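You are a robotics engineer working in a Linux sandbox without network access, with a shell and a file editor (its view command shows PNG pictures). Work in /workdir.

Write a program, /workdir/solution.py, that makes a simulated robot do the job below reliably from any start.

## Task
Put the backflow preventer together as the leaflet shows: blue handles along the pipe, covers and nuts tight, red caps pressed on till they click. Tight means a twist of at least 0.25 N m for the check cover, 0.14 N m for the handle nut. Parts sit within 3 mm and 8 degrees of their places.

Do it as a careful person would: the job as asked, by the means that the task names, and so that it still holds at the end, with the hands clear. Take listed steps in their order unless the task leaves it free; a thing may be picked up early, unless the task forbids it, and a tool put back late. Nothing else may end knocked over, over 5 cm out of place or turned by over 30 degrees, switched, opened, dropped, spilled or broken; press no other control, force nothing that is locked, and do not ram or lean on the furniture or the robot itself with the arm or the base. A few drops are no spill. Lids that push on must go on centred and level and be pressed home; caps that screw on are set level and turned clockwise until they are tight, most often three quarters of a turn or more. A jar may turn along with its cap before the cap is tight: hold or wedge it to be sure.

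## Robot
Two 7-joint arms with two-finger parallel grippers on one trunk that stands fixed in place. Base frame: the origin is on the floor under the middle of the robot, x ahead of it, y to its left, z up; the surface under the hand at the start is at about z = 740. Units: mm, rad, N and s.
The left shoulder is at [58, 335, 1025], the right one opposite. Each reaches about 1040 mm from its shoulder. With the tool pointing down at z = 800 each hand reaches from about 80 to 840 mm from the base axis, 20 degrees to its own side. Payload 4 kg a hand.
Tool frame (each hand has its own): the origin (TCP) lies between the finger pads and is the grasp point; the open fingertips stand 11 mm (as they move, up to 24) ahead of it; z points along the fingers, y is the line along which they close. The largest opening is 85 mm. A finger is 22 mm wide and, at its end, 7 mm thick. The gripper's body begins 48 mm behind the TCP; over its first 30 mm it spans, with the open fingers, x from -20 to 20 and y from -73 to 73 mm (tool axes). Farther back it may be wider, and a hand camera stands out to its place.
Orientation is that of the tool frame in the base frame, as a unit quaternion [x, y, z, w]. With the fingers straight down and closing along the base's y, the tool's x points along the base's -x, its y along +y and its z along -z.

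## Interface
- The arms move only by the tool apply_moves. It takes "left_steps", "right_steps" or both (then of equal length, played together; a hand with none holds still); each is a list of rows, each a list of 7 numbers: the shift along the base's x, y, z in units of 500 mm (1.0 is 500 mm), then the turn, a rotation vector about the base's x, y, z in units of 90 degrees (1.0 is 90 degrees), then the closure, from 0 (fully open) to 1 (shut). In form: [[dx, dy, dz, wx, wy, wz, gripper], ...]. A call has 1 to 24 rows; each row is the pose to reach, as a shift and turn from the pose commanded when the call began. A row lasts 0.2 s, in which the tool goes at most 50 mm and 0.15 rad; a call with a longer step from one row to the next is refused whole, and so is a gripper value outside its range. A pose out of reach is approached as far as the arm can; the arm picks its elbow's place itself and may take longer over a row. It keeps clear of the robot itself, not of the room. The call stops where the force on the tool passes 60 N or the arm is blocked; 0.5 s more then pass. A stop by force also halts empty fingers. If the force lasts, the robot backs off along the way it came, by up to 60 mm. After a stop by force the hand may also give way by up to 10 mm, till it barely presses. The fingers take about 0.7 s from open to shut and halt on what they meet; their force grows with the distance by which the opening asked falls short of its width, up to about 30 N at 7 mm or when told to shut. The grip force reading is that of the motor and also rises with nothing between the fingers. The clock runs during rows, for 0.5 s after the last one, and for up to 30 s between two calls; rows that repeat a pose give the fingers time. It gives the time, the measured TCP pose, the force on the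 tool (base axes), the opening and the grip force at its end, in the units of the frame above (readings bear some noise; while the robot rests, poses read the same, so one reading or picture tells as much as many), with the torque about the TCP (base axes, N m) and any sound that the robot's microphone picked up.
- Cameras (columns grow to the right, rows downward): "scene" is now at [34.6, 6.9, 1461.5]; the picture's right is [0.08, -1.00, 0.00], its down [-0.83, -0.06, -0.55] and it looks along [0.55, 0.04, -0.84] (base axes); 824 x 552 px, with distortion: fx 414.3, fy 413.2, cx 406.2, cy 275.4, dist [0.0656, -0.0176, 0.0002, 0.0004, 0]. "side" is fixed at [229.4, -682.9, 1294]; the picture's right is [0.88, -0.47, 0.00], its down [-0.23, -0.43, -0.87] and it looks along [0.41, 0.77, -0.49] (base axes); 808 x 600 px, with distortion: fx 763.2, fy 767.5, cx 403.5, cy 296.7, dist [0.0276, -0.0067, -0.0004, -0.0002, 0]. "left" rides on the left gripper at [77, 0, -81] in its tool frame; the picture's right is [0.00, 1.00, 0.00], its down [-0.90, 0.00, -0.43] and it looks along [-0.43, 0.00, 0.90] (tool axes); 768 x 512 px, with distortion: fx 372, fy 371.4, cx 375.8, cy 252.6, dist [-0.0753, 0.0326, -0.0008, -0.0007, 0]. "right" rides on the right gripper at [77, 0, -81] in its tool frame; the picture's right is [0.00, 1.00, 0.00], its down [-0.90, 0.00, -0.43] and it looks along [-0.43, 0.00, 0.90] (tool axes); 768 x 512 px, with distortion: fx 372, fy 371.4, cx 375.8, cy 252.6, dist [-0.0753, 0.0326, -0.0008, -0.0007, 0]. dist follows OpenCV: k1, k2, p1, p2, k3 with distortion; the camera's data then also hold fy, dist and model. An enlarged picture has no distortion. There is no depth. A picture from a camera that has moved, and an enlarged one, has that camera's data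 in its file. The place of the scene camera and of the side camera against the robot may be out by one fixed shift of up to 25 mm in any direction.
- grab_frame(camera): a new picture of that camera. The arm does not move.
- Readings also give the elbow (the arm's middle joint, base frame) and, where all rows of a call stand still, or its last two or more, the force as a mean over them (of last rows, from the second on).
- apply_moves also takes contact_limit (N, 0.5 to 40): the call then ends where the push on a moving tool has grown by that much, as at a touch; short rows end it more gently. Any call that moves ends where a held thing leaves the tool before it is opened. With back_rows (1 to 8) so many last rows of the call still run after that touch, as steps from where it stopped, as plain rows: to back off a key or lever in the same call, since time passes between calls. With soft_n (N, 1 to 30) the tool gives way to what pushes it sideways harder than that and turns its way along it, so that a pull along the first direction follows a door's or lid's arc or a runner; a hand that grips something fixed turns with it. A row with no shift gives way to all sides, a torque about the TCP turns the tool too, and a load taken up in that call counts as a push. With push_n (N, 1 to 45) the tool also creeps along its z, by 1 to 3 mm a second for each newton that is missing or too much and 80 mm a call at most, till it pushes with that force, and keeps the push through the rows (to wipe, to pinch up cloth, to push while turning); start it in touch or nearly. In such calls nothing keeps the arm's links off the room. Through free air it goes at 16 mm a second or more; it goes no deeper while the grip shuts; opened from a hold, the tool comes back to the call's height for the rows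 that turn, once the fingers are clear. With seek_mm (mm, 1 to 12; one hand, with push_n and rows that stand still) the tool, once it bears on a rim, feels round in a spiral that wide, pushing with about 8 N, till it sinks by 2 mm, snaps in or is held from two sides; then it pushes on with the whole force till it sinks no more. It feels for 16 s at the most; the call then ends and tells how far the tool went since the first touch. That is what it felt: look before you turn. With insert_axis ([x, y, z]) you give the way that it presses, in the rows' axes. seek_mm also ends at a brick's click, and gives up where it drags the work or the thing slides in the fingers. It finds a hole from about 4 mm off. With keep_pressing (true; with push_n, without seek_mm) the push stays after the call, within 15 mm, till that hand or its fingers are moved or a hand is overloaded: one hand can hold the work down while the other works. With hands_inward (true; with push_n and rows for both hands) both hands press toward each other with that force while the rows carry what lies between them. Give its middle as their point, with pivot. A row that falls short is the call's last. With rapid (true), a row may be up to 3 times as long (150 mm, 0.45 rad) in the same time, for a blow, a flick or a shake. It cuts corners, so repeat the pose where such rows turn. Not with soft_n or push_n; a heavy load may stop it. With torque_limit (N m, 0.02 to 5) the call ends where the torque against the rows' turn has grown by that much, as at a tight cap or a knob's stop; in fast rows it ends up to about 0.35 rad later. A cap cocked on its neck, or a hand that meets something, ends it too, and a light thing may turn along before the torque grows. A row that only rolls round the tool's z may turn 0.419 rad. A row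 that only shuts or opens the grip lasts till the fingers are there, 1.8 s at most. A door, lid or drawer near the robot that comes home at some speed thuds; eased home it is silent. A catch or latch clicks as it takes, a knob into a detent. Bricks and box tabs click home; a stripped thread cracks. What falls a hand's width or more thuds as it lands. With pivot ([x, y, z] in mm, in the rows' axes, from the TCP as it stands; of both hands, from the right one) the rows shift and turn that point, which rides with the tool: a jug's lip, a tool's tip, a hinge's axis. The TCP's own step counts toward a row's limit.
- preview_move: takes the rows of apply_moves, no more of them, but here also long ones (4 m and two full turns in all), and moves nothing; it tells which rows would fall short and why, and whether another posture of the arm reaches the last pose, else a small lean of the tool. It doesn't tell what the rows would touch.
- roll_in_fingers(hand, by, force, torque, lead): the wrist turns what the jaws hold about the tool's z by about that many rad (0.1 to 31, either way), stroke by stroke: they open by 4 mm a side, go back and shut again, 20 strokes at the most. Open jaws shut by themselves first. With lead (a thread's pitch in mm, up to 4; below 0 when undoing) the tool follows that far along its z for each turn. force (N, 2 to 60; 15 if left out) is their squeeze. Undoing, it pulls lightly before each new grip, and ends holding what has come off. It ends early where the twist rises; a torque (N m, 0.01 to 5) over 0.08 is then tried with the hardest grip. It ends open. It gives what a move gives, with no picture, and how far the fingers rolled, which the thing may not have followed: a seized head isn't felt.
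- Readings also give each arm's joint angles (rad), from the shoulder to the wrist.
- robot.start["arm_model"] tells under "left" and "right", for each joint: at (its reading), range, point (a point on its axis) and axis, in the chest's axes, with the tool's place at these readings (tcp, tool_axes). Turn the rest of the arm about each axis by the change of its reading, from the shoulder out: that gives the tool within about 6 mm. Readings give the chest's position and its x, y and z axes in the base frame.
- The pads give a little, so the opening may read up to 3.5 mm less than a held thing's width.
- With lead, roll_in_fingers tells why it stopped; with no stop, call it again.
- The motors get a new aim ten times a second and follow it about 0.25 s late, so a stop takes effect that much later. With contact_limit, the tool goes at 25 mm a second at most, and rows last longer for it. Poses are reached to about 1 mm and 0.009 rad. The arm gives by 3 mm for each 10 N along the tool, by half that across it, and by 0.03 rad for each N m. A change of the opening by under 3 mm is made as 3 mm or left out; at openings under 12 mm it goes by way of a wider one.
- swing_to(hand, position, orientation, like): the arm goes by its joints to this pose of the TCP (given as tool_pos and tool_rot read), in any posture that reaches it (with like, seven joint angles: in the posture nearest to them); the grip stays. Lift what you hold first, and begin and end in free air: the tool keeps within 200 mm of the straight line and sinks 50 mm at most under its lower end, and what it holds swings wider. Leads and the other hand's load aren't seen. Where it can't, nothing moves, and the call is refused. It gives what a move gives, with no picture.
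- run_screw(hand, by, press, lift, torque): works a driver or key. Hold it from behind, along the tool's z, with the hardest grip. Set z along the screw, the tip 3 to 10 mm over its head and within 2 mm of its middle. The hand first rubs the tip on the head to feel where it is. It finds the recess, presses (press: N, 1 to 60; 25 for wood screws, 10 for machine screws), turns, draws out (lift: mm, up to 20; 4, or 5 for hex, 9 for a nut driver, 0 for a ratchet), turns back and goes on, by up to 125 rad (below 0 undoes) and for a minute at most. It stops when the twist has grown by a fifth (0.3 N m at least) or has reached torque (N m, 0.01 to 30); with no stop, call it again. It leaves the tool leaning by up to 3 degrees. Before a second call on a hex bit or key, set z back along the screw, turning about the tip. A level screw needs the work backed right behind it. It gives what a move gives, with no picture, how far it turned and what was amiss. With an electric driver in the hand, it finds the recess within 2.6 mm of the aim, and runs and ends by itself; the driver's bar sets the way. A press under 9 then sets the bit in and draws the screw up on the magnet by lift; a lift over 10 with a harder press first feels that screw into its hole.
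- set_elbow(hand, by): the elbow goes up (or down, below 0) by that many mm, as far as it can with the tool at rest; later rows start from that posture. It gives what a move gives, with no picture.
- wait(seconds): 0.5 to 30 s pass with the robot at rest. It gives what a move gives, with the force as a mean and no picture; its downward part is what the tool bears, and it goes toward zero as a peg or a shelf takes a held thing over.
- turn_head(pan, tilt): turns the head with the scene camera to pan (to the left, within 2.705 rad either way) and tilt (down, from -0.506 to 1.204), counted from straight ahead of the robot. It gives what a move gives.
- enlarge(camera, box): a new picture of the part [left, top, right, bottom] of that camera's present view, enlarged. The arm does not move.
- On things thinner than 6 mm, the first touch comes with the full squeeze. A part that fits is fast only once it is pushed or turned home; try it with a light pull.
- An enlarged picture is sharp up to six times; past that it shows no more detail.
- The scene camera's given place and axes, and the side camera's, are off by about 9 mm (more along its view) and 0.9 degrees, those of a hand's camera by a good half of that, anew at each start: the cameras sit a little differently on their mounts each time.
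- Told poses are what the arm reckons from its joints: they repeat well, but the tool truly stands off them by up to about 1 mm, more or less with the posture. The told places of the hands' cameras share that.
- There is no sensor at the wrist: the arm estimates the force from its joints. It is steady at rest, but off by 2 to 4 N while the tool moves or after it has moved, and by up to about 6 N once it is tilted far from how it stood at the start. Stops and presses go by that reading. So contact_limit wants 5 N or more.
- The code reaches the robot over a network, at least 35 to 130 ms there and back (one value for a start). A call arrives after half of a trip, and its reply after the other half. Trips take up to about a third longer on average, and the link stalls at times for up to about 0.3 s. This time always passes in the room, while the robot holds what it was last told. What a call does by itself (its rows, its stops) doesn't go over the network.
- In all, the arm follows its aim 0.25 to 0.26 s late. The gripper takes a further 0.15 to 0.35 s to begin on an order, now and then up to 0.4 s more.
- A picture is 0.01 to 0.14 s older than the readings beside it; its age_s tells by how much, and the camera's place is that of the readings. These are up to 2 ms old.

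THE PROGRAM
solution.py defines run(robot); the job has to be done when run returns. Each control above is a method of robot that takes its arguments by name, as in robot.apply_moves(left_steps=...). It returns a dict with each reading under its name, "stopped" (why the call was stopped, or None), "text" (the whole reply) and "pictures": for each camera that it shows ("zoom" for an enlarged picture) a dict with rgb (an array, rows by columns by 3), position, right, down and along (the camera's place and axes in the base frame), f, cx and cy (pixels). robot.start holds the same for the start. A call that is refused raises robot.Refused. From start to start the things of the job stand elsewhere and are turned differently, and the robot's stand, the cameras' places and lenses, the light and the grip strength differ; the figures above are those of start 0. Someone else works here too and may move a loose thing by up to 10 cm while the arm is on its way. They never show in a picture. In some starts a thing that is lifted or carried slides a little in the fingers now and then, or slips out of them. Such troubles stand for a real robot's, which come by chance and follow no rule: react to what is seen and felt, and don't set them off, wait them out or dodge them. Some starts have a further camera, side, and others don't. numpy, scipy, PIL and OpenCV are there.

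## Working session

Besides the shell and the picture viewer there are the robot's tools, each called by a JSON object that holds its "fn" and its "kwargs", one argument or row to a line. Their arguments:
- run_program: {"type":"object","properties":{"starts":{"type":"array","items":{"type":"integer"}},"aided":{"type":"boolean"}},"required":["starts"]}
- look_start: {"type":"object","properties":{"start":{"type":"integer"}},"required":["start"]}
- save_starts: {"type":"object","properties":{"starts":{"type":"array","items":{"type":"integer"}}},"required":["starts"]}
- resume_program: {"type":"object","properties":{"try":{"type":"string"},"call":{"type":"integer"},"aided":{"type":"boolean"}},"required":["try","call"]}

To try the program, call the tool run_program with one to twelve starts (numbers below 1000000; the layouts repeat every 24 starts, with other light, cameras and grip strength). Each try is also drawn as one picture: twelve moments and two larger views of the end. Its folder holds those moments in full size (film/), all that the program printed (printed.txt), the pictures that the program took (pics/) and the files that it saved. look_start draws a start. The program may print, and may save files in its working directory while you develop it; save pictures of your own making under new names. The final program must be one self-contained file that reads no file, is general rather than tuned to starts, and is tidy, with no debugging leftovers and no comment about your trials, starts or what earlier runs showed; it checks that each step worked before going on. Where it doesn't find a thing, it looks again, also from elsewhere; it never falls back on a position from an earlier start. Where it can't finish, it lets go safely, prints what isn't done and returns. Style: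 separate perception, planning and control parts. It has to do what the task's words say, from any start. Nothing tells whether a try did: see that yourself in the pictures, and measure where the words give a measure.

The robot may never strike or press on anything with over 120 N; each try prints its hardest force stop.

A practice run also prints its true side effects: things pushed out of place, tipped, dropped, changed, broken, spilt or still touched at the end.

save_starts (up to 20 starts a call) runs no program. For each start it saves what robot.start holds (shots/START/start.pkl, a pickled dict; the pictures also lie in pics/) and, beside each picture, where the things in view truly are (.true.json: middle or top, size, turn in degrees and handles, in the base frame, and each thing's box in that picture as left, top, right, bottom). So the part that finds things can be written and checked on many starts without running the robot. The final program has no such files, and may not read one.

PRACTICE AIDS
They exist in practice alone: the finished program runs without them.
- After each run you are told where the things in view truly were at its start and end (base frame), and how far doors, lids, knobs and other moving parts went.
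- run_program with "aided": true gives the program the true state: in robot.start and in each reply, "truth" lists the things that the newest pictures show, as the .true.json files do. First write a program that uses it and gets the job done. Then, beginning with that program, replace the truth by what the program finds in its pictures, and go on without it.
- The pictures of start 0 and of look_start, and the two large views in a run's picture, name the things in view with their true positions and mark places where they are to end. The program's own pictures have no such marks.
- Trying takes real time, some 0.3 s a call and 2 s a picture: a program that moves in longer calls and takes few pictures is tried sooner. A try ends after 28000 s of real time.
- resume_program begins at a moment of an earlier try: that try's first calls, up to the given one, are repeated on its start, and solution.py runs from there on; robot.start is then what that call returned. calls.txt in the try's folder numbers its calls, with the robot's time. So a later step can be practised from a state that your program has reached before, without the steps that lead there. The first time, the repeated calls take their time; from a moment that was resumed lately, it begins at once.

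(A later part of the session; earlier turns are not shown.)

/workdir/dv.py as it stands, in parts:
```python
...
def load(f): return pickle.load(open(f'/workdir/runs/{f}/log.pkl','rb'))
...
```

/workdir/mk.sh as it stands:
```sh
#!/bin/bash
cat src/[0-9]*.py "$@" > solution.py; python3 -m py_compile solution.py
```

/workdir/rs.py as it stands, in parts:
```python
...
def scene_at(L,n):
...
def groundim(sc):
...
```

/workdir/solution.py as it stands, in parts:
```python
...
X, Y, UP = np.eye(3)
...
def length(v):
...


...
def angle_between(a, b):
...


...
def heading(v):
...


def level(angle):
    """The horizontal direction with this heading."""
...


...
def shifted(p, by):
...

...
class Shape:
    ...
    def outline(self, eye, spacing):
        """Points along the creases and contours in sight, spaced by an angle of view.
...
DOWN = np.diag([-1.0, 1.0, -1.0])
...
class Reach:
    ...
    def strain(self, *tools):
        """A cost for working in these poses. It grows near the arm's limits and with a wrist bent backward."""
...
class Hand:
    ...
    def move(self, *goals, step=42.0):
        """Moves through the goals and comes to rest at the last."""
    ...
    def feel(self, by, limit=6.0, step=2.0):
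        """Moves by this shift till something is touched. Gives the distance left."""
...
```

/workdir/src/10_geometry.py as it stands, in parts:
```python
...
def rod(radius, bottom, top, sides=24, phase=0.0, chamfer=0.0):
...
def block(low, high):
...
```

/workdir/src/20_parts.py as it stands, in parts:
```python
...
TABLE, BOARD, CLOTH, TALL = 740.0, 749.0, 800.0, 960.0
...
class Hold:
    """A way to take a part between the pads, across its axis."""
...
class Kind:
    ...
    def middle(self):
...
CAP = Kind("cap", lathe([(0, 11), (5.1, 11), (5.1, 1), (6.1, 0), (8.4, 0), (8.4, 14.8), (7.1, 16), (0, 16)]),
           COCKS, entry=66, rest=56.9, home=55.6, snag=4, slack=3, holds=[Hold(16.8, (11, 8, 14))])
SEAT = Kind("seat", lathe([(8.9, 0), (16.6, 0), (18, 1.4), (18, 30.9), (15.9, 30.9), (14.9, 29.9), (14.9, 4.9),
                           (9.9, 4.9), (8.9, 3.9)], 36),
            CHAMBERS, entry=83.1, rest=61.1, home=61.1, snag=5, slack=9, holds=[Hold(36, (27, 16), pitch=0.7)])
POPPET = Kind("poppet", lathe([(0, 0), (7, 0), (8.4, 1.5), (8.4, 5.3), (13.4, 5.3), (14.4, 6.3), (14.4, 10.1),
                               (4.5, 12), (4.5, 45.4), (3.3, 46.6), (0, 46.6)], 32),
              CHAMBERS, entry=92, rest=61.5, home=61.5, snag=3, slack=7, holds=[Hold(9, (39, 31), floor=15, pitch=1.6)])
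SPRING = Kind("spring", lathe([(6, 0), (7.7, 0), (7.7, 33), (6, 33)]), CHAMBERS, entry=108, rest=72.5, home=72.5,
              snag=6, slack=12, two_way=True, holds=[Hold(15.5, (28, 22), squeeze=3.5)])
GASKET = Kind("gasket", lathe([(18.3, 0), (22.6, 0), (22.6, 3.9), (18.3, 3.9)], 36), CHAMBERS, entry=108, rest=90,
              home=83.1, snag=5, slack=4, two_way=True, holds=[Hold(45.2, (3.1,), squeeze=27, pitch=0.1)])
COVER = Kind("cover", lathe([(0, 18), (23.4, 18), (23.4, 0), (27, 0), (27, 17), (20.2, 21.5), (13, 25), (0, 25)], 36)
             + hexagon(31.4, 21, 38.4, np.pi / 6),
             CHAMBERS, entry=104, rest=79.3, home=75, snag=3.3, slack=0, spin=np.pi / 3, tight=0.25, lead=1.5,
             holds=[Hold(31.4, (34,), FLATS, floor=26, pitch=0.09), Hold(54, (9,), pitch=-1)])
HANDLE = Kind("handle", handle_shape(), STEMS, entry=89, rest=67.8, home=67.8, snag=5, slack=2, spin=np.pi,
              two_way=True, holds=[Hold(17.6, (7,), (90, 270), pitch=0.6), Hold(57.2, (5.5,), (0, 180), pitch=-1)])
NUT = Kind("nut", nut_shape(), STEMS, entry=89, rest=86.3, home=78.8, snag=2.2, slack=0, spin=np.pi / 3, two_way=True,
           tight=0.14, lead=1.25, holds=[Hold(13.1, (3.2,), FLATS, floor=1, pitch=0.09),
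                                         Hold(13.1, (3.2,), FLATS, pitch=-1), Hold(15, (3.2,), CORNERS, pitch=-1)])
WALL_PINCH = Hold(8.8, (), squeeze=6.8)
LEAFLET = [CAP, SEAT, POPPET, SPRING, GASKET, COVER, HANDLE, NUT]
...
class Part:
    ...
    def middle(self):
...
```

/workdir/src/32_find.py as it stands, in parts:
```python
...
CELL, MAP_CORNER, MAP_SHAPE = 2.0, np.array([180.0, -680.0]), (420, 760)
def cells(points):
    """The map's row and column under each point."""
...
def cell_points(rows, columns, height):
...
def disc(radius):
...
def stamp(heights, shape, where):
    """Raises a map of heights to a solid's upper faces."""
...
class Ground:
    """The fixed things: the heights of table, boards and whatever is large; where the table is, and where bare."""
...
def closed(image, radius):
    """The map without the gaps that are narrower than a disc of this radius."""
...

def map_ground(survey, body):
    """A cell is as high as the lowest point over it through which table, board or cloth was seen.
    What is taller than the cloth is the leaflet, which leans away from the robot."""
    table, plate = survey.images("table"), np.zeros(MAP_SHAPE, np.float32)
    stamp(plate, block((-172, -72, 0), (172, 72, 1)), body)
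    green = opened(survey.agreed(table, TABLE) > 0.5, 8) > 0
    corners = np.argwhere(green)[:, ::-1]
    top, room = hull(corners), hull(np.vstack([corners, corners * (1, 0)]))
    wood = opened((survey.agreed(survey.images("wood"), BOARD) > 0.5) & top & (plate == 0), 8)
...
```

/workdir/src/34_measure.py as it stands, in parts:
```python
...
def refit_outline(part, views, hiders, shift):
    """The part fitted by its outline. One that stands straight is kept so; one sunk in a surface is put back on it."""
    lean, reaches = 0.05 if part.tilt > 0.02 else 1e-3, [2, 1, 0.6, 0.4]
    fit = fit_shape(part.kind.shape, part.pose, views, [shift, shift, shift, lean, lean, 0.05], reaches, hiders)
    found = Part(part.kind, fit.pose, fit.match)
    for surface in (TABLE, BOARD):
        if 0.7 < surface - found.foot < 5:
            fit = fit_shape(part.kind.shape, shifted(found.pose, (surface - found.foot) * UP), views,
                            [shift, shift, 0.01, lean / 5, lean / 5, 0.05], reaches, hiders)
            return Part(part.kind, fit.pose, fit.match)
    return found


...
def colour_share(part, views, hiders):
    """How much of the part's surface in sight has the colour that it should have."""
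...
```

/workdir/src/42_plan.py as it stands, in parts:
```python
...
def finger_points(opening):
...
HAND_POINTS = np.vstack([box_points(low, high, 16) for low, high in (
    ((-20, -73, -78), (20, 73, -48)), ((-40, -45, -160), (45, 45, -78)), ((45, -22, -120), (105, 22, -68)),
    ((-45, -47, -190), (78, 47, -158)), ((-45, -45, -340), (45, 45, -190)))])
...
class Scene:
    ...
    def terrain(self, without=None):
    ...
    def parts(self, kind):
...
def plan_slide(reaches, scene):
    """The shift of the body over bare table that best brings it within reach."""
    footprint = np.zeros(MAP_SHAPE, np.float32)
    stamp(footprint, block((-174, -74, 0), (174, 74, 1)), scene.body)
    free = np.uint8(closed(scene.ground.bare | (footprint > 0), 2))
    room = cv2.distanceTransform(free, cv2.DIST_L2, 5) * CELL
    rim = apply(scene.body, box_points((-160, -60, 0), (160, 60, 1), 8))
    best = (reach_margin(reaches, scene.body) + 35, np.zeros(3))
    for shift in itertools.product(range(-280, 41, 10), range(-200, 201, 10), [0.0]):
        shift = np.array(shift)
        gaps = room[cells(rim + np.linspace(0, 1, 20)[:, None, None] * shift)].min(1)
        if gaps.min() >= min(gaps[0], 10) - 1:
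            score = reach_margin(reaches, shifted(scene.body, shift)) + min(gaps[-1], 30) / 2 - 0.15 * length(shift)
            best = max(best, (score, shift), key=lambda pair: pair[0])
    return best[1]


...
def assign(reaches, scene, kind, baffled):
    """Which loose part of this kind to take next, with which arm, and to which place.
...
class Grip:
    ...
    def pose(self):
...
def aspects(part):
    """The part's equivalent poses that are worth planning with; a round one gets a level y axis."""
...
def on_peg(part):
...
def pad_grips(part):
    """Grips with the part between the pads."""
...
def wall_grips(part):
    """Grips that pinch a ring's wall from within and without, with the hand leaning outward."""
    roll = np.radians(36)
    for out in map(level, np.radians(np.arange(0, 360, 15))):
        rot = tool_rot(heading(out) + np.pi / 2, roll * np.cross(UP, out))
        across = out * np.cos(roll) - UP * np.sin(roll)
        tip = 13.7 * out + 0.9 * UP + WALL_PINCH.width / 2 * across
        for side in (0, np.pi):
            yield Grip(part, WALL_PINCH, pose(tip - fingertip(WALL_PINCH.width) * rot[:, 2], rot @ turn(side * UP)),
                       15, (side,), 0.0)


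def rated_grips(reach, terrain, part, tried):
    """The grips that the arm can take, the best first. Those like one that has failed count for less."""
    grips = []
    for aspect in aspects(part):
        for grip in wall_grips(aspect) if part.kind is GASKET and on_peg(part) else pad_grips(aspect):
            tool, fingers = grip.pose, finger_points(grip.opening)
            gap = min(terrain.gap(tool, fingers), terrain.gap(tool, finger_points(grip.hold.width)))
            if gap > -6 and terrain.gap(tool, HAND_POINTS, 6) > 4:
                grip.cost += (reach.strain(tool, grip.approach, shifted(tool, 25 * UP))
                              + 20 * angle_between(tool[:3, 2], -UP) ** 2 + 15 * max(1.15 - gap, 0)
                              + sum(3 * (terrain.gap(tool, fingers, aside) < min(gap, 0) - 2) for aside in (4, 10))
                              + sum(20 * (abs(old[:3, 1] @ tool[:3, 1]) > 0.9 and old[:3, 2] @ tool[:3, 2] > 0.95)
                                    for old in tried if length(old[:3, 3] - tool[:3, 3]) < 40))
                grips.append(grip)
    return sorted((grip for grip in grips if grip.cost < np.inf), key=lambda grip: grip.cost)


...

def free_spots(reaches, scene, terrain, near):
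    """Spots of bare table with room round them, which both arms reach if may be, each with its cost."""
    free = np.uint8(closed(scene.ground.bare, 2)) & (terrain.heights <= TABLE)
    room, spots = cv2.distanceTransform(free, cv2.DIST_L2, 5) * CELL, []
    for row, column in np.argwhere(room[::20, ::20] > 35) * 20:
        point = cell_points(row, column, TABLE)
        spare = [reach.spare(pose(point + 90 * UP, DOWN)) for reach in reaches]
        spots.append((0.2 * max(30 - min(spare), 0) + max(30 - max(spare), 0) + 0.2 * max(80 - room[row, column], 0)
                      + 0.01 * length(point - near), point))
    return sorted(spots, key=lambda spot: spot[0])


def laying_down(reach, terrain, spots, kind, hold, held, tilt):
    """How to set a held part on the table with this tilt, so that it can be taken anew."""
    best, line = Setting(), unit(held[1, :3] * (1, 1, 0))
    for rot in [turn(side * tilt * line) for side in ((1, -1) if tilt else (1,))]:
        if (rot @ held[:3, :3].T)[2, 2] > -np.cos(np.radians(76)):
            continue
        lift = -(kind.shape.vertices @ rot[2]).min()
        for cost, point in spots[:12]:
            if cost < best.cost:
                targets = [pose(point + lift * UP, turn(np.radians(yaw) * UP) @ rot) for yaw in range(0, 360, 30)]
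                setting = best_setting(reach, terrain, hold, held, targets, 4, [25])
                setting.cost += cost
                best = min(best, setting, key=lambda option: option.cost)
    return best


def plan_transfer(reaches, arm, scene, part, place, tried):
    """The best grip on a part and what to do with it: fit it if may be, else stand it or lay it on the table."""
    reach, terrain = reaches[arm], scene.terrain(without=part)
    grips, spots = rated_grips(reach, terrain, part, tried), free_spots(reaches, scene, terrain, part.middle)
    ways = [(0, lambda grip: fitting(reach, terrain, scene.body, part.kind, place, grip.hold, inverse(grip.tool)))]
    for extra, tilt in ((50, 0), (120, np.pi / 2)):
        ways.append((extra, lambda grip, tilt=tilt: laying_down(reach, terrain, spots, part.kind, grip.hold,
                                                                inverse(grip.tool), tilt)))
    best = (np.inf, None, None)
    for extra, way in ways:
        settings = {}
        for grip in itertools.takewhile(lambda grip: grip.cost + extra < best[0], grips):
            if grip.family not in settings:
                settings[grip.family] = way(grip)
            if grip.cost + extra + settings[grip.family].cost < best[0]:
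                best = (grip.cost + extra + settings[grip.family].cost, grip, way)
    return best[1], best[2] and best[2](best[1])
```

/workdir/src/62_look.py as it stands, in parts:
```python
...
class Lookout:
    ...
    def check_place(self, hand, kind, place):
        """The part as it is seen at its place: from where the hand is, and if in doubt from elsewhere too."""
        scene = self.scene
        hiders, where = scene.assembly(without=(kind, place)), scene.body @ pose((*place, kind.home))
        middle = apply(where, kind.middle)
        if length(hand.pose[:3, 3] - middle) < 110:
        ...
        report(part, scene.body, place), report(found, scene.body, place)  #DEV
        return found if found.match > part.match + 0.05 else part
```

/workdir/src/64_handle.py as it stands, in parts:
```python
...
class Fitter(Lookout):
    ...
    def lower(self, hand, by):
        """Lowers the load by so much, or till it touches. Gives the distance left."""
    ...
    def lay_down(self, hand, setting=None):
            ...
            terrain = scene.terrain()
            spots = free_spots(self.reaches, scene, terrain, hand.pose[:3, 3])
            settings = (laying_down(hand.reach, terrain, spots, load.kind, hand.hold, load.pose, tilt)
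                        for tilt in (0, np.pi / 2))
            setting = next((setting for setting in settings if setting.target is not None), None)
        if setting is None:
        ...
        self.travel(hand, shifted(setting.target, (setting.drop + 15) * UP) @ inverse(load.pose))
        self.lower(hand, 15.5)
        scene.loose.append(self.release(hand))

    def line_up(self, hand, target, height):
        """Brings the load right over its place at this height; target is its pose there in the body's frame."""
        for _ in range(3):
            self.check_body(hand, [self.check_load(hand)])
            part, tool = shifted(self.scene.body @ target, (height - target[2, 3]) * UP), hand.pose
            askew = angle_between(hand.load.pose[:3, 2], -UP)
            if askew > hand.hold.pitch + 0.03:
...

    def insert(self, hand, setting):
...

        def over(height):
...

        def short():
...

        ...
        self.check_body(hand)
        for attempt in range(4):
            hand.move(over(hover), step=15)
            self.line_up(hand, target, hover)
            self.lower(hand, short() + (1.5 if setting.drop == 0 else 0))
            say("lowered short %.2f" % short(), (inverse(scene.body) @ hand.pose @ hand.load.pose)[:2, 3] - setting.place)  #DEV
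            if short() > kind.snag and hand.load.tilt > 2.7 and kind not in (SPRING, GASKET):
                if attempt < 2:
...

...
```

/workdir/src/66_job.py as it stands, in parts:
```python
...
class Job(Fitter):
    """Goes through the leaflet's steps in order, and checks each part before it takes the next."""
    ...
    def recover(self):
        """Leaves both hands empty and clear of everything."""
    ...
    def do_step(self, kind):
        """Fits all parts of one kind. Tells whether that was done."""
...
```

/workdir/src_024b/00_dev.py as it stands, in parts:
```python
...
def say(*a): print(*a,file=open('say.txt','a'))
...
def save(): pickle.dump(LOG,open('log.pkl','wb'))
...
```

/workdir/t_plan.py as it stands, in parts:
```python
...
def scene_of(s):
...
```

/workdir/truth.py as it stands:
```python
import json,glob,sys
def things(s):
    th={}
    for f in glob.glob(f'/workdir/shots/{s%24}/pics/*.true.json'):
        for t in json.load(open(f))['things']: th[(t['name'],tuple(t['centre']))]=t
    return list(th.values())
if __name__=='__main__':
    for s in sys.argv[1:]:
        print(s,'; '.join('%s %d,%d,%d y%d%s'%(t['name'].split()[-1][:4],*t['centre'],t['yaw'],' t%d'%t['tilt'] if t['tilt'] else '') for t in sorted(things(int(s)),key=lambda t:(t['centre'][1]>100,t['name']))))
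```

```bash
cd /workdir && rm -rf src_026b && cp -r src src_026b && python3 - <<'E'
import re
def sub(f,a,b,n=1):
    s=open('src/'+f).read(); assert s.count(a)>=1,(f,a); open('src/'+f,'w').write(s.replace(a,b,n))
sub('20_parts.py','holds=[Hold(45.2, (3.1,), squeeze=27, pitch=0.1)]','holds=[Hold(45.2, (3.1,), squeeze=27, pitch=-1)]')
sub('34_measure.py','''    """The part fitted by its outline. One that stands straight is kept so; one sunk in a surface is put back on it."""''',
'''    """The part fitted by its outline. One that stands straight is kept so; one close to a surface is put on it."""''')
sub('34_measure.py','''    for surface in (TABLE, BOARD):
        if 0.7 < surface - found.foot < 5:
''','''    for surface, above in ((TABLE, 3), (BOARD, 2)):
        if surface - 5 < found.foot < surface + above:
''')
sub('62_look.py','''        return found if found.match > part.match + 0.05 else part''',
'''        at_place, elsewhere = (one.match * (0.1 + colour_share(one, views, hiders)) for one in (part, found))
        return found if elsewhere > 1.1 * at_place else part''')
sub('42_plan.py','''    """Grips that pinch a ring's wall from within and without, with the hand leaning outward."""
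    roll = np.radians(36)
''','''    """Grips that pinch a ring's wall from within and without. The hand leans outward, to pass the spring later;
    so the outer finger needs room below the ring."""
    roll = np.radians(36 if on_peg(part) else 30)
''')
sub('42_plan.py','''def rated_grips(reach, terrain, part, tried):
    """The grips that the arm can take, the best first. Those like one that has failed count for less."""
    grips = []
    for aspect in aspects(part):
        for grip in wall_grips(aspect) if part.kind is GASKET and on_peg(part) else pad_grips(aspect):
            tool, fingers = grip.pose, finger_points(grip.opening)
            gap = min(terrain.gap(tool, fingers), terrain.gap(tool, finger_points(grip.hold.width)))
            if gap > -6 and terrain.gap(tool, HAND_POINTS, 6) > 4:
                grip.cost += (reach.strain(tool, grip.approach, shifted(tool, 25 * UP))
                              + 20 * angle_between(tool[:3, 2], -UP) ** 2 + 15 * max(1.15 - gap, 0)
                              + sum(3 * (terrain.gap(tool, fingers, aside) < min(gap, 0) - 2) for aside in (4, 10))
                              + sum(20 * (abs(old[:3, 1] @ tool[:3, 1]) > 0.9 and old[:3, 2] @ tool[:3, 2] > 0.95)
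                                    for old in tried if length(old[:3, 3] - tool[:3, 3]) < 40))
                grips.append(grip)
    return sorted((grip for grip in grips if grip.cost < np.inf), key=lambda grip: grip.cost)
''','''def grips_on(part, tried):
    """All grips on the part. A ring's wall is pinched only while the ring lies level and that has not failed twice."""
    failures = sum(length(old[:3, 3] - part.middle) < 45 for old in tried)
    for aspect in aspects(part):
        if part.kind is GASKET and aspect.tilt < 0.1 and failures % 4 < 2:
            yield from wall_grips(aspect)
        yield from pad_grips(aspect)


def rated(reach, terrain, grips, tried=()):
    """Those of the grips that the arm can take, the best first. Those like one that has failed count for less."""
    possible = []
    for grip in grips:
        tool, fingers = grip.pose, finger_points(grip.opening)
        gap = min(terrain.gap(tool, fingers), terrain.gap(tool, finger_points(grip.hold.width)))
        if gap > -5 and terrain.gap(tool, HAND_POINTS, 6) > 4:
            grip.cost += (reach.strain(tool, grip.approach, shifted(tool, 25 * UP))
                          + 20 * angle_between(tool[:3, 2], -UP) ** 2
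                          + (3 if grip.hold is WALL_PINCH else 15) * max(1.15 - gap, 0)
                          + sum(3 * (terrain.gap(tool, fingers, aside) < min(gap, 0) - 2) for aside in (4, 10))
                          + sum(20 * (abs(old[:3, 1] @ tool[:3, 1]) > 0.9 and old[:3, 2] @ tool[:3, 2] > 0.95)
                                for old in tried if length(old[:3, 3] - tool[:3, 3]) < 40))
            possible.append(grip)
    return sorted((grip for grip in possible if grip.cost < np.inf), key=lambda grip: grip.cost)
''')
sub('42_plan.py','''def free_spots(reaches, scene, terrain, near):
    """Spots of bare table with room round them, which both arms reach if may be, each with its cost."""
    free = np.uint8(closed(scene.ground.bare, 2)) & (terrain.heights <= TABLE)
    room, spots = cv2.distanceTransform(free, cv2.DIST_L2, 5) * CELL, []
    for row, column in np.argwhere(room[::20, ::20] > 35) * 20:
        point = cell_points(row, column, TABLE)
        spare = [reach.spare(pose(point + 90 * UP, DOWN)) for reach in reaches]
        spots.append((0.2 * max(30 - min(spare), 0) + max(30 - max(spare), 0) + 0.2 * max(80 - room[row, column], 0)
                      + 0.01 * length(point - near), point))
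    return sorted(spots, key=lambda spot: spot[0])
''','''def table_spots(reaches, scene, terrain):
    """Spots of bare table with room round them, which both arms reach if may be, each with its cost."""
    room = depth_in((closed(scene.ground.bare, 2) > 0) & (terrain.heights <= TABLE))
    for row, column in np.argwhere(room[::20, ::20] > 35) * 20:
        point = cell_points(row, column, TABLE)
        spare = [reach.spare(pose(point + 90 * UP, DOWN)) for reach in reaches]
        yield 0.2 * max(30 - min(spare), 0) + max(30 - max(spare), 0) + 0.2 * max(80 - room[row, column], 0), point


def ledge_spots(reaches, scene, terrain):
    """Spots where a ring lies over a board's edge, so that its wall can be pinched, each with its cost."""
    board = scene.ground.heights == BOARD
    room = depth_in((closed(scene.ground.bare | board, 6) > 0) & (terrain.heights <= BOARD))
    borne = cv2.filter2D(np.float32(board), -1, disc(22) / disc(22).sum())
    for row, column in np.argwhere((abs(depth_in(board) - 14) <= 1) & (borne > 0.8) & (room > 32))[::10]:
        ring = Part(GASKET, pose(cell_points(row, column, BOARD)))
        costs = [min([grip.cost for grip in rated(reach, terrain, wall_grips(ring))] + [80]) for reach in reaches]
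        yield min(costs) + 0.1 * max(costs) + 0.2 * max(70 - room[row, column], 0), ring.pose[:3, 3]


def free_spots(reaches, arm, scene, terrain, kind, near):
    """The best spots for this arm to set a part down on, other than where it is."""
    spots = [(cost + 0.01 * length(point - near), point)
             for cost, point in (ledge_spots if kind is GASKET else table_spots)(reaches, scene, terrain)
             if length(point - near) > 30 and reaches[arm].spare(pose(point + 50 * UP, DOWN)) > 0]
    return sorted(spots, key=lambda spot: spot[0])[:12]
''')
sub('42_plan.py','for cost, point in spots[:12]:','for cost, point in spots:')
sub('42_plan.py','''    grips, spots = rated_grips(reach, terrain, part, tried), free_spots(reaches, scene, terrain, part.middle)
''','''    grips = rated(reach, terrain, grips_on(part, tried), tried)
    spots = free_spots(reaches, arm, scene, terrain, part.kind, part.middle)
''')
sub('42_plan.py','''    free = np.uint8(closed(scene.ground.bare | (footprint > 0), 2))
    room = cv2.distanceTransform(free, cv2.DIST_L2, 5) * CELL
''','''    room = depth_in(closed(scene.ground.bare | (footprint > 0), 2) > 0)
''')
sub('32_find.py','''def map_ground(''','''def depth_in(area):
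    """For each cell, how far it lies inside the area."""
    return cv2.distanceTransform(np.uint8(area), cv2.DIST_L2, 5) * CELL


def map_ground(''')
sub('64_handle.py','spots = free_spots(self.reaches, scene, terrain, hand.pose[:3, 3])','spots = free_spots(self.reaches, self.hands.index(hand), scene, terrain, load.kind, hand.pose[:3, 3])')
sub('64_handle.py','''        self.lower(hand, 15.5)
''','''        hand.feel(-15.5 * UP)
''')
sub('64_handle.py','''        for attempt in range(4):
            hand.move(over(hover), step=15)
            self.line_up(hand, target, hover)
''','''        upright = hand.load.tilt > 2.7 and kind not in (SPRING, GASKET)
        for attempt, allowance in enumerate((0, 0, 0, 0) if upright else (0, 1.3, -1.3, 2.6, -2.6)):
            hand.move(over(hover), step=15)
            self.line_up(hand, target, hover, allowance)
''')
sub('64_handle.py','if short() > kind.snag and hand.load.tilt > 2.7 and kind not in (SPRING, GASKET):','if short() > kind.snag and upright:')
sub('64_handle.py','''    def line_up(self, hand, target, height):
        """Brings the load right over its place at this height; target is its pose there in the body's frame."""''',
'''    def line_up(self, hand, target, height, allowance):
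        """Brings the load right over its place at this height; target is its pose there in the body's frame.
        The allowance shifts it along the line of sight, along which the camera measures least well."""''')
sub('64_handle.py','''            part, tool = shifted(self.scene.body @ target, (height - target[2, 3]) * UP), hand.pose
''','''            tool = hand.pose
            sight = level(heading(tool[:3, :3] @ (hand.load.middle - hand.mount[:3, 3])))
            part = shifted(self.scene.body @ target, (height - target[2, 3]) * UP + allowance * sight)
''')
E
cat t_plan.py; grep -n "rated_grips\|free_spots" *.py src/*.py | grep -v solution.py
```

```text
from dv import *
import truth as T
st=pickle.load(open('shots/0/start.pkl','rb'))
R=[Reach(st['arm_model'][s],np.array(st['chest position'])) for s in ('left','right')]
def scene_of(s):
    B,h,bare,P=pickle.load(open(f'tmp/world{s}.pkl','rb'))
    sc=Scene(); sc.ground=Ground(h,None,bare); sc.body=B; sc.loose=[Part(KINDS[n],p) for n,p in P]
    for p in sc.loose:
        if p.kind is NUT: p.pose=pose([*p.middle[:2],757.5],turn(heading(p.pose[:3,0])*UP))
        if p.kind is GASKET: p.pose=pose([*p.middle[:2],759.2])
        elif p.foot<TABLE+3: p.pose[2,3]+=TABLE-p.foot
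        elif abs(p.foot-BOARD)<3.5: p.pose[2,3]+=BOARD-p.foot
    return sc
if __name__=='__main__':
  for s in map(int,sys.argv[1:]):
    sc=scene_of(s); t0=time.time(); d=plan_slide(R,sc)
    g=[slide_grip(r,sc.body,d) for r in R]
    print(s,'body',sc.body[:2,3].round(),'yaw %.0f'%np.degrees(heading(sc.body[:3,0])),'slide',d[:2],'margin %.0f->%.0f'%(reach_margin(R,sc.body),reach_margin(R,shifted(sc.body,d))),'grip',np.round([x[0] for x in g]),'%.1fs'%(time.time()-t0))
    foot=np.zeros(MAP_SHAPE,np.float32); stamp(foot,block((-174,-74,0),(174,74,1)),sc.body); sc.ground.bare|=foot>0
    sc.body=shifted(sc.body,d); out=[]
    for k in LEAFLET:
        for _ in range(7):
            if not sc.parts(k): break
            t0=time.time(); p,arm,place=assign(R,sc,k,[]); grip,se=plan_transfer(R,arm,sc,p,place,[])
            sc.loose.remove(p)
            if grip is None: out.append('%s NOGRIP %s t%.0f'%(k.name,p.middle.round(),np.degrees(p.tilt))); continue
            tool=se.target@grip.tool; lean=lambda t:np.degrees(angle_between(t[:3,2],-UP))
            o='%s%s'%(k.name[:3],'LR'[arm])
            if lean(grip.pose)>1 or lean(tool)>1 or se.place is None or grip.cost>12: o+='(t%.0f %s pick%.0f/%.0f set%.0f/%.0f drop%.1f%s %.1fs)'%(np.degrees(p.tilt),grip.family[1:],lean(grip.pose),grip.cost,lean(tool),se.cost,se.drop,'' if se.place else ' RELAY %s'%se.target[:2,3],time.time()-t0)
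            else: o+=str(grip.family[2:]).replace(' ','')
            out.append(o)
            if se.place: sc.fitted[k,place]=pose((*place,k.home))
            else: sc.loose.append(Part(k,se.target))
    print('    ',' '.join(out),flush=True)
t_cap.py:12:    t=sc.terrain(without=p); G=rated_grips(reaches[arm],t,p,[])
src/42_plan.py:325:def free_spots(reaches, arm, scene, terrain, kind, near):
src/42_plan.py:353:    spots = free_spots(reaches, arm, scene, terrain, part.kind, part.middle)
src/64_handle.py:89:            spots = free_spots(self.reaches, self.hands.index(hand), scene, terrain, load.kind, hand.pose[:3, 3])
```

```bash
cd /workdir && python3 - <<'E'
def sub(f,a,b,n=1):
    s=open('src/'+f).read(); assert s.count(a)>=1,(f,a); open('src/'+f,'w').write(s.replace(a,b,n))
sub('42_plan.py','''    spots = free_spots(reaches, arm, scene, terrain, part.kind, part.middle)
''','''    spots = lru_cache(None)(lambda: free_spots(reaches, arm, scene, terrain, part.kind, part.middle))
''')
sub('42_plan.py','laying_down(reach, terrain, spots, part.kind, grip.hold,','laying_down(reach, terrain, spots(), part.kind, grip.hold,')
sub('42_plan.py','def laying_down(reach, terrain, spots, kind, hold, held, tilt):','def laying_down(reach, terrain, spots, kind, hold, held, tilt, slack=4):')
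sub('42_plan.py','targets, 4, [25])','targets, slack, [25])')
sub('64_handle.py','''            settings = (laying_down(hand.reach, terrain, spots, load.kind, hand.hold, load.pose, tilt)
                        for tilt in (0, np.pi / 2))
''','''            settings = (laying_down(hand.reach, terrain, spots, load.kind, hand.hold, load.pose, tilt, slack)
                        for slack in (4, 15) for tilt in (0, np.pi / 2))
''')
E
cat > t_ledge.py <<'E'
from t_plan import *
for s in map(int,sys.argv[1:]):
    sc=scene_of(s); d=plan_slide(R,sc)
    foot=np.zeros(MAP_SHAPE,np.float32); stamp(foot,block((-174,-74,0),(174,74,1)),sc.body); sc.ground.bare|=foot>0
    sc.body=shifted(sc.body,d); sc.loose=[p for p in sc.loose if p.kind in (GASKET,COVER,HANDLE,NUT)]
    for k in (CAP,SEAT,POPPET,SPRING):
        for pl in k.places: sc.fitted[k,pl]=pose((*pl,k.home))
    out=[]
    for g in sc.parts(GASKET): 
        sc.pegs.append((rod(20.6,-10,4),pose(g.middle))); g.pose=pose([g.middle[0]-25,g.middle[1]-np.sign(g.middle[1])*45,BOARD])
        if sc.ground.heights[cells(g.middle)]<BOARD: g.pose[2,3]=TABLE
    for _ in range(6):
        if not sc.parts(GASKET): break
        t0=time.time(); p,arm,place=assign(R,sc,GASKET,[]); grip,se=plan_transfer(R,arm,sc,p,place,[])
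        sc.loose.remove(p)
        if grip is None: out.append('NOGRIP %s'%p.middle.round()); continue
        out.append('%s w%.0f c%.0f->%s c%.0f %.0fs;'%('LR'[arm],grip.hold.width,grip.cost,se.place or se.target[:2,3],se.cost,time.time()-t0))
        if se.place: sc.fitted[GASKET,place]=pose((*place,GASKET.home))
        else: sc.loose.append(Part(GASKET,se.target))
    print(s,*out,flush=True)
E
python3 t_ledge.py 24 25 26 27 28 29 & python3 t_ledge.py 30 31 32 33 34 35; wait
```

```text
24 NOGRIP [640. 286. 742.] NOGRIP [ 641. -104.  742.]
30 L w45 c94->[524. 254.] c21 1s; L w9 c9->(42, 0) c6 0s; NOGRIP [ 590. -154.  742.]
25 NOGRIP [597. 242. 742.] NOGRIP [ 591. -155.  742.]
31 NOGRIP [ 591. -256.  742.] L w45 c95->[512. 162.] c22 1s; L w9 c12->(-42, 0) c5 0s;
32 NOGRIP [589.  -4. 742.]
33
34
35
26 L w45 c93->[512. -82.] c36 1s; R w45 c2->[512. -42.] c10 3s; R w45 c2->[512. -62.] c10 3s; R w45 c2->[512. -82.] c10 2s; R w45 c2->[512. -42.] c10 3s; R w45 c2->[512. -62.] c10 3s;
27 NOGRIP [725. 123. 742.]
28 NOGRIP [590. 335. 742.] R w45 c95->[512. -80.] c21 1s; R w9 c9->(-42, 0) c6 0s;
29
```

```bash
cd /workdir && cat > t_ledge.py <<'E'
from t_plan import *
ims=[]
for s in map(int,sys.argv[1:]):
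    sc=scene_of(s); d=plan_slide(R,sc)
    foot=np.zeros(MAP_SHAPE,np.float32); stamp(foot,block((-174,-74,0),(174,74,1)),sc.body); sc.ground.bare|=foot>0
    sc.body=shifted(sc.body,d); sc.loose=[p for p in sc.loose if p.kind in (GASKET,COVER,HANDLE,NUT)]
    for k in (CAP,SEAT,POPPET,SPRING):
        for pl in k.places: sc.fitted[k,pl]=pose((*pl,k.home))
    out=[]
    for g in sc.parts(GASKET): 
        sc.pegs.append((rod(20.6,-10,4),pose(g.middle))); g.pose=pose([g.middle[0]-50,g.middle[1]+np.sign(g.middle[1])*10,BOARD])
        g.pose[2,3]=cv2.dilate(sc.ground.heights,disc(22))[cells(g.middle)]
    ims.append(groundim(sc)[150:400,100:700])
    for _ in range(6):
        if not sc.parts(GASKET): break
        t0=time.time(); p,arm,place=assign(R,sc,GASKET,[]); grip,se=plan_transfer(R,arm,sc,p,place,[])
        if grip and not se.place and p.foot==BOARD and _:
            t=sc.terrain(without=p); out.append(str([[round(g.cost) for g in rated(r,t,wall_grips(p))][:3] for r in R]))
        sc.loose.remove(p)
        if grip is None: out.append('NOGRIP %s'%p.middle.round()); continue
        out.append('%s w%.0f c%.0f->%s c%.0f %.0fs;'%('LR'[arm],grip.hold.width,grip.cost,se.place or se.target[:2,3],se.cost,time.time()-t0))
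        if se.place: sc.fitted[GASKET,place]=pose((*place,GASKET.home))
        else: sc.loose.append(Part(GASKET,se.target))
    print(s,*out,flush=True)
cv2.imwrite('tmp/a.png',np.vstack([np.hstack(ims[k:k+2]) for k in range(0,len(ims),2)]))
E
ls -la tmp/world*; python3 t_ledge.py 24 25 26 27 28 29 30 31
```

```text
-rw-r--r-- 1 agent agent 1599282 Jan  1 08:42 tmp/world24.pkl
-rw-r--r-- 1 agent agent 1599282 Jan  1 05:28 tmp/world25.pkl
-rw-r--r-- 1 agent agent 1599282 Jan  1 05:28 tmp/world26.pkl
-rw-r--r-- 1 agent agent 1599118 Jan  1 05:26 tmp/world27.pkl
-rw-r--r-- 1 agent agent 1599282 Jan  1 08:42 tmp/world28.pkl
-rw-r--r-- 1 agent agent 1598947 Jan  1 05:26 tmp/world29.pkl
-rw-r--r-- 1 agent agent 1599282 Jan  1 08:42 tmp/world30.pkl
-rw-r--r-- 1 agent agent 1599282 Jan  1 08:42 tmp/world31.pkl
-rw-r--r-- 1 agent agent 1599118 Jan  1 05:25 tmp/world32.pkl
-rw-r--r-- 1 agent agent 1598947 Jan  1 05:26 tmp/world33.pkl
-rw-r--r-- 1 agent agent 1598947 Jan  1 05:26 tmp/world34.pkl
-rw-r--r-- 1 agent agent 1598947 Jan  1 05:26 tmp/world35.pklTraceback (most recent call last):
  File "/workdir/t_ledge.py", line 13, in <module>
    ims.append(groundim(sc)[150:400,100:700])
               ^^^^^^^^
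NameError: name 'groundim' is not defined. Did you mean: 'Ground'?
```

View /workdir/tmp/a.png

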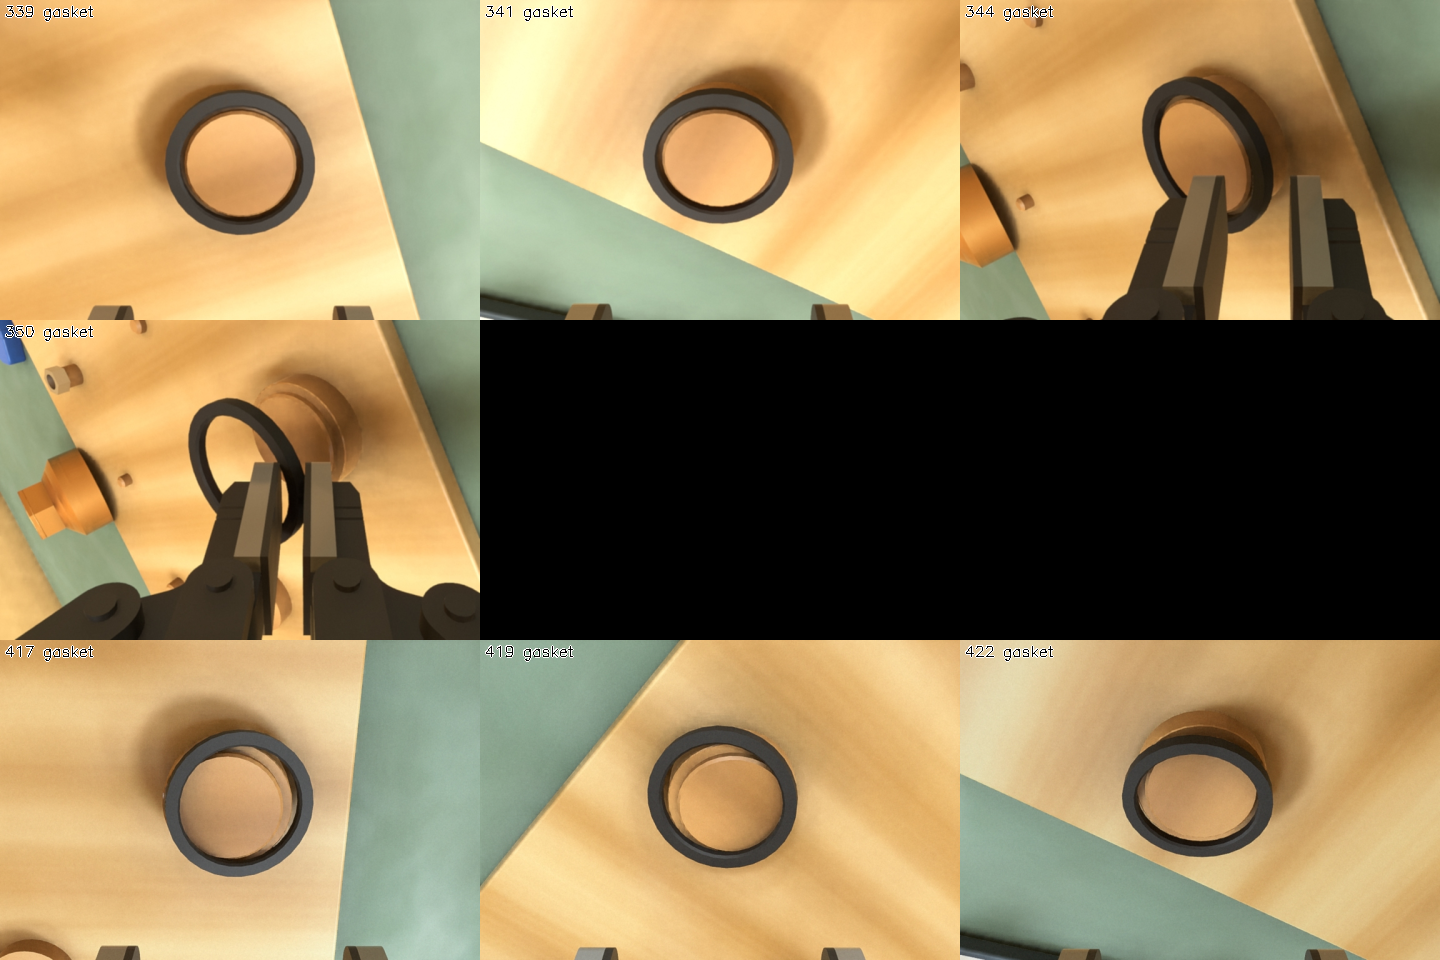

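```bash
cd /workdir && rm tmp/a.png; cat > t_ledge.py <<'E'
from rs import *
R=reaches; ims=[]
for s in sys.argv[1:]:
    sc=scene_at(load(s),160); sc.loose=[p for p in sc.loose if p.kind in (GASKET,COVER,HANDLE,NUT)]
    for k in (CAP,SEAT,POPPET,SPRING):
        for pl in k.places: sc.fitted[k,pl]=pose((*pl,k.home))
    out=[]
    for g in sc.parts(GASKET): 
        sc.pegs.append((rod(20.6,-10,4),pose(g.middle))); g.pose=pose([g.middle[0]-50,g.middle[1]+np.sign(g.middle[1])*10,BOARD])
        g.pose[2,3]=cv2.dilate(sc.ground.heights,disc(22))[cells(g.middle)]
    for _ in range(6):
        if not sc.parts(GASKET): break
        t0=time.time(); p,arm,place=assign(R,sc,GASKET,[]); grip,se=plan_transfer(R,arm,sc,p,place,[])
        if grip and not se.place and p.foot==BOARD and _:
            t=sc.terrain(without=p); out.append(str([[round(g.cost) for g in rated(r,t,wall_grips(p))][:3] for r in R]))
        sc.loose.remove(p)
        if grip is None: out.append('NOGRIP %s'%p.middle.round()); continue
        out.append('%s w%.0f c%.0f->%s c%.0f %.0fs;'%('LR'[arm],grip.hold.width,grip.cost,se.place or se.target[:2,3],se.cost,time.time()-t0))
        if se.place: sc.fitted[GASKET,place]=pose((*place,GASKET.home))
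        else: sc.loose.append(Part(GASKET,se.target))
    print(s,*out,flush=True)
E
python3 t_ledge.py 026_start{48,52,55,56} 023_start26 & python3 t_ledge.py 026_start{62,64,66,67} 024_start39 024_start46; wait
```

```text
026_start48 L w45 c5->[562. 386.] c18 1s; L w9 c16->(42, 0) c6 0s; [[], []] R w45 c5->[ 564. -136.] c10 1s; R w9 c11->(-42, 0) c6 0s;
026_start62 L w45 c5->[508. 274.] c10 1s; L w9 c12->(42, 0) c6 0s; [[], []] R w45 c5->[ 512. -250.] c11 1s; R w9 c21->(-42, 0) c5 0s;
026_start64 R w45 c5->[ 570. -298.] c14 1s; R w9 c12->(-42, 0) c6 0s; [[], []] L w45 c5->[564. 226.] c10 1s; L w9 c12->(42, 0) c5 0s;
026_start52 L w45 c5->[540. 352.] c12 1s; L w9 c9->(42, 0) c6 0s; [[], []] L w45 c5->[514. -98.] c10 1s; L w9 c9->(-42, 0) c5 0s;
026_start55 R w9 c8->(-42, 0) c9 0s; [[], []] L w45 c5->[530. 156.] c11 1s; L w9 c9->(42, 0) c5 0s;
026_start66 L w45 c5->[516. 256.] c10 1s; L w9 c12->(-42, 0) c5 0s; [[], []] R w45 c5->[ 514. -218.] c10 1s; R w9 c12->(42, 0) c5 0s;
026_start56 L w45 c5->[ 514. -156.] c16 1s; [[], []] L w45 c5->[514. -66.] c10 1s; L w9 c9->(42, 0) c6 0s; L w9 c9->(-42, 0) c6 0s;
026_start67 L w45 c5->[512. 262.] c10 1s; L w9 c12->(42, 0) c6 0s; [[], []] R w45 c5->[ 512. -190.] c10 1s; R w9 c12->(-42, 0) c5 0s;
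023_start26 L w45 c5->[528. 394.] c15 1s; L w9 c9->(42, 0) c6 0s; [[], []] L w45 c5->[514. -62.] c10 1s; L w9 c9->(-42, 0) c6 0s;
024_start39 L w45 c5->[636. 270.] c12 1s; L w9 c9->(42, 0) c6 0s; [[], []] R w45 c5->[ 616. -226.] c10 1s; R w9 c12->(-42, 0) c5 0s;
024_start46 R w45 c5->[ 556. -274.] c11 1s; R w9 c18->(42, 0) c6 0s; [[], []] L w45 c5->[564. 216.] c10 1s; L w9 c12->(-42, 0) c5 0s;
```

```bash
cd /workdir && python3 - <<'E'
def sub(f,a,b,n=1):
    s=open('src/'+f).read(); assert s.count(a)>=1,(f,a); open('src/'+f,'w').write(s.replace(a,b,n))
sub('42_plan.py','''        costs = [min([grip.cost for grip in rated(reach, terrain, wall_grips(ring))] + [80]) for reach in reaches]
        yield min(costs) + 0.1 * max(costs) + 0.2 * max(70 - room[row, column], 0), ring.pose[:3, 3]
''','''        costs = [min([grip.cost for grip in rated(reach, terrain, wall_grips(ring))] + [80])
                 for reach in reaches if reach.spare(pose(ring.middle + 70 * UP, DOWN)) > 0]
        if costs:
            yield min(costs) + 0.5 * max(costs) + 0.2 * max(70 - room[row, column], 0), ring.pose[:3, 3]
''')
E
cat > devresume.py <<'E'
class Proxy:
    def __init__(s,robot,start): s._r=robot; s.start=start
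    def __getattr__(s,k): return getattr(s._r,k)
def resumed(robot,run_name,n,done,extra=()):
    s0=pickle.load(open('/workdir/shots/0/start.pkl','rb')); L=[l for l in pickle.load(open(f'/workdir/runs/{run_name}/log.pkl','rb')) if l['n']<=n]
    start={**s0,**{k:v for k,v in robot.start.items() if k!='pictures'}}; start['pictures']={}
    for h in ('left','right'):
        pic=dict([l for l in L if l['cam']==h and l['box'] is None][0]['pic']); pic['rgb']=np.ascontiguousarray(cv2.imdecode(pic['rgb'],1)[...,::-1]); start['pictures'][h]=pic
    job=Job(Proxy(robot,start)); K={k.name:k for k in LEAFLET}; sc=job.scene
    for hand in job.hands:
        l=[l for l in L if l['cam']==hand.side][-1]; hand.mount,hand.tint=l['mount'],l['tint']; hand.posture=np.array(s0[hand.side+'_joint angles'])
    F=[f for l in L for f in l.get('fits',[])]; f=[f for f in F if 'ground' in f][-1]
    sc.body=f['body']; sc.ground=Ground(np.float32(f['ground'][0]),None,f['ground'][1]); sc.loose=[Part(K[k],p) for k,p in f['loose'] if k not in done]
    for k,pl in [(K[k],pl) for k in done for pl in K[k].places]+[(K[k],pl) for k,pl in extra]: sc.fitted[k,pl]=pose((*pl,k.home))
    sc.pegs=[(rod(K[f['kind']].radius-2,-10,4),pose(Part(K[f['kind']],f['pose']).middle)) for f in F if f.get('what')=='last' and on_peg(Part(K[f['kind']],f['pose']))]
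    return job
def run(robot):
    try: trial(robot)
    except Exception: import traceback; say(traceback.format_exc()); print("EXC")
    finally: save()
E
cat > tr1.py <<'E'
def trial(robot):
    job=resumed(robot,'026_start66',353,['cap','seat','poppet','spring'])
    job.do_step(GASKET); job.recover()
E
./mk.sh devresume.py tr1.py && sed -n '350,356p' runs/026_start66/calls.txt | cut -c1-150
```

```text
350 608.8 s enlarge
351 610.1 s apply_moves
352 611.7 s apply_moves
353 613.5 s apply_moves
354 616.0 s apply_moves
355 616.1 s grab_frame
356 618.1 s apply_moves
```

{"fn": "resume_program", "kwargs": {
  "try": "026_start66",
  "call": 353
}}

```text
start 66: the program ran to its end; ended at 1614 s after 563 calls; force stops 0; side effects: none; picture: runs/027_start66/film.png
truly, at the start (base frame, mm): backflow preventer middle [558.0, 93.0, 785.0], turned -168.0 degrees; check seat middle [493.0, 468.0, 761.0], turned -89.0 degrees; check poppet middle [460.0, 410.0, 763.0], turned -4.0 degrees; check spring middle [391.0, 295.0, 756.0], turned -50.0 degrees; cover gasket middle [616.0, 271.0, 761.0], turned -91.0 degrees; tee handle middle [742.0, 495.0, 745.0], turned 152.0 degrees; check seat middle [526.0, -204.0, 765.0], turned 82.0 degrees; check poppet middle [545.0, -270.0, 776.0], turned -90.0 degrees; check spring middle [487.0, -267.0, 756.0], turned -133.0 degrees; cover gasket middle [615.0, -200.0, 761.0], turned -90.0 degrees; tee handle middle [615.0, -350.0, 755.0], turned -90.0 degrees; check cover middle [619.0, 480.0, 767.0], turned 123.0 degrees; handle nut middle [682.0, 421.0, 760.0], turned -90.0 degrees; test cock cap middle [716.0, 300.0, 757.0], turned 33.0 degrees; check cover middle [615.0, -275.0, 769.0], turned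 -90.0 degrees; handle nut middle [680.0, -350.0, 761.0], turned -90.0 degrees
truly, at the end (base frame, mm): backflow preventer middle [558.0, 93.0, 785.0], turned -168.0 degrees; check seat middle [599.0, 102.0, 817.0], turned 163.0 degrees; check poppet middle [599.0, 101.0, 825.0], turned -32.0 degrees; check spring middle [600.0, 102.0, 830.0], turned -11.0 degrees; cover gasket middle [511.0, -185.0, 751.0], turned -53.0 degrees; tee handle middle [742.0, 495.0, 745.0], turned 152.0 degrees; check seat middle [517.0, 84.0, 817.0], turned 107.0 degrees; check poppet middle [517.0, 84.0, 825.0], turned -63.0 degrees; check spring middle [518.0, 83.0, 830.0], turned 17.0 degrees; cover gasket middle [521.0, 74.0, 831.0], turned -56.0 degrees; tee handle middle [616.0, -351.0, 755.0], turned -90.0 degrees; check cover middle [619.0, 481.0, 766.0], turned 123.0 degrees; handle nut middle [682.0, 421.0, 760.0], turned -90.0 degrees; test cock cap middle [634.0, 150.0, 804.0], turned 18.0 degrees; check cover middle [615.0, -276.0, 769.0], turned -90.0 degrees; handle nut middle [681.0, -351.0, 761.0], turned -90.0 degrees
Setback at the gaskets: the gasket is not in the hand
Setback at the gaskets: stopped in row 17 (left hand): the held thing left the tool; the commanded pose is now the measured one
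A gasket does not sit right and has to be taken again.
Setback at the gaskets: the gasket does not go in
A gasket does not sit right and has to be taken again.
Setback at the gaskets: the gasket is not in the hand
Setback at the gaskets: the gasket is not in the hand
Setback at the gaskets: the fingers did not close on the gasket as planned
Setback at the gaskets: the gasket is not in the hand
Setback at the gaskets: the gasket is not in the hand
Setback at the gaskets: the gasket is not in the hand
Setback at the gaskets: the gasket is not in the hand
Setback at the gaskets: the gasket does not go in
A gasket does not sit right and has to be taken again.
```

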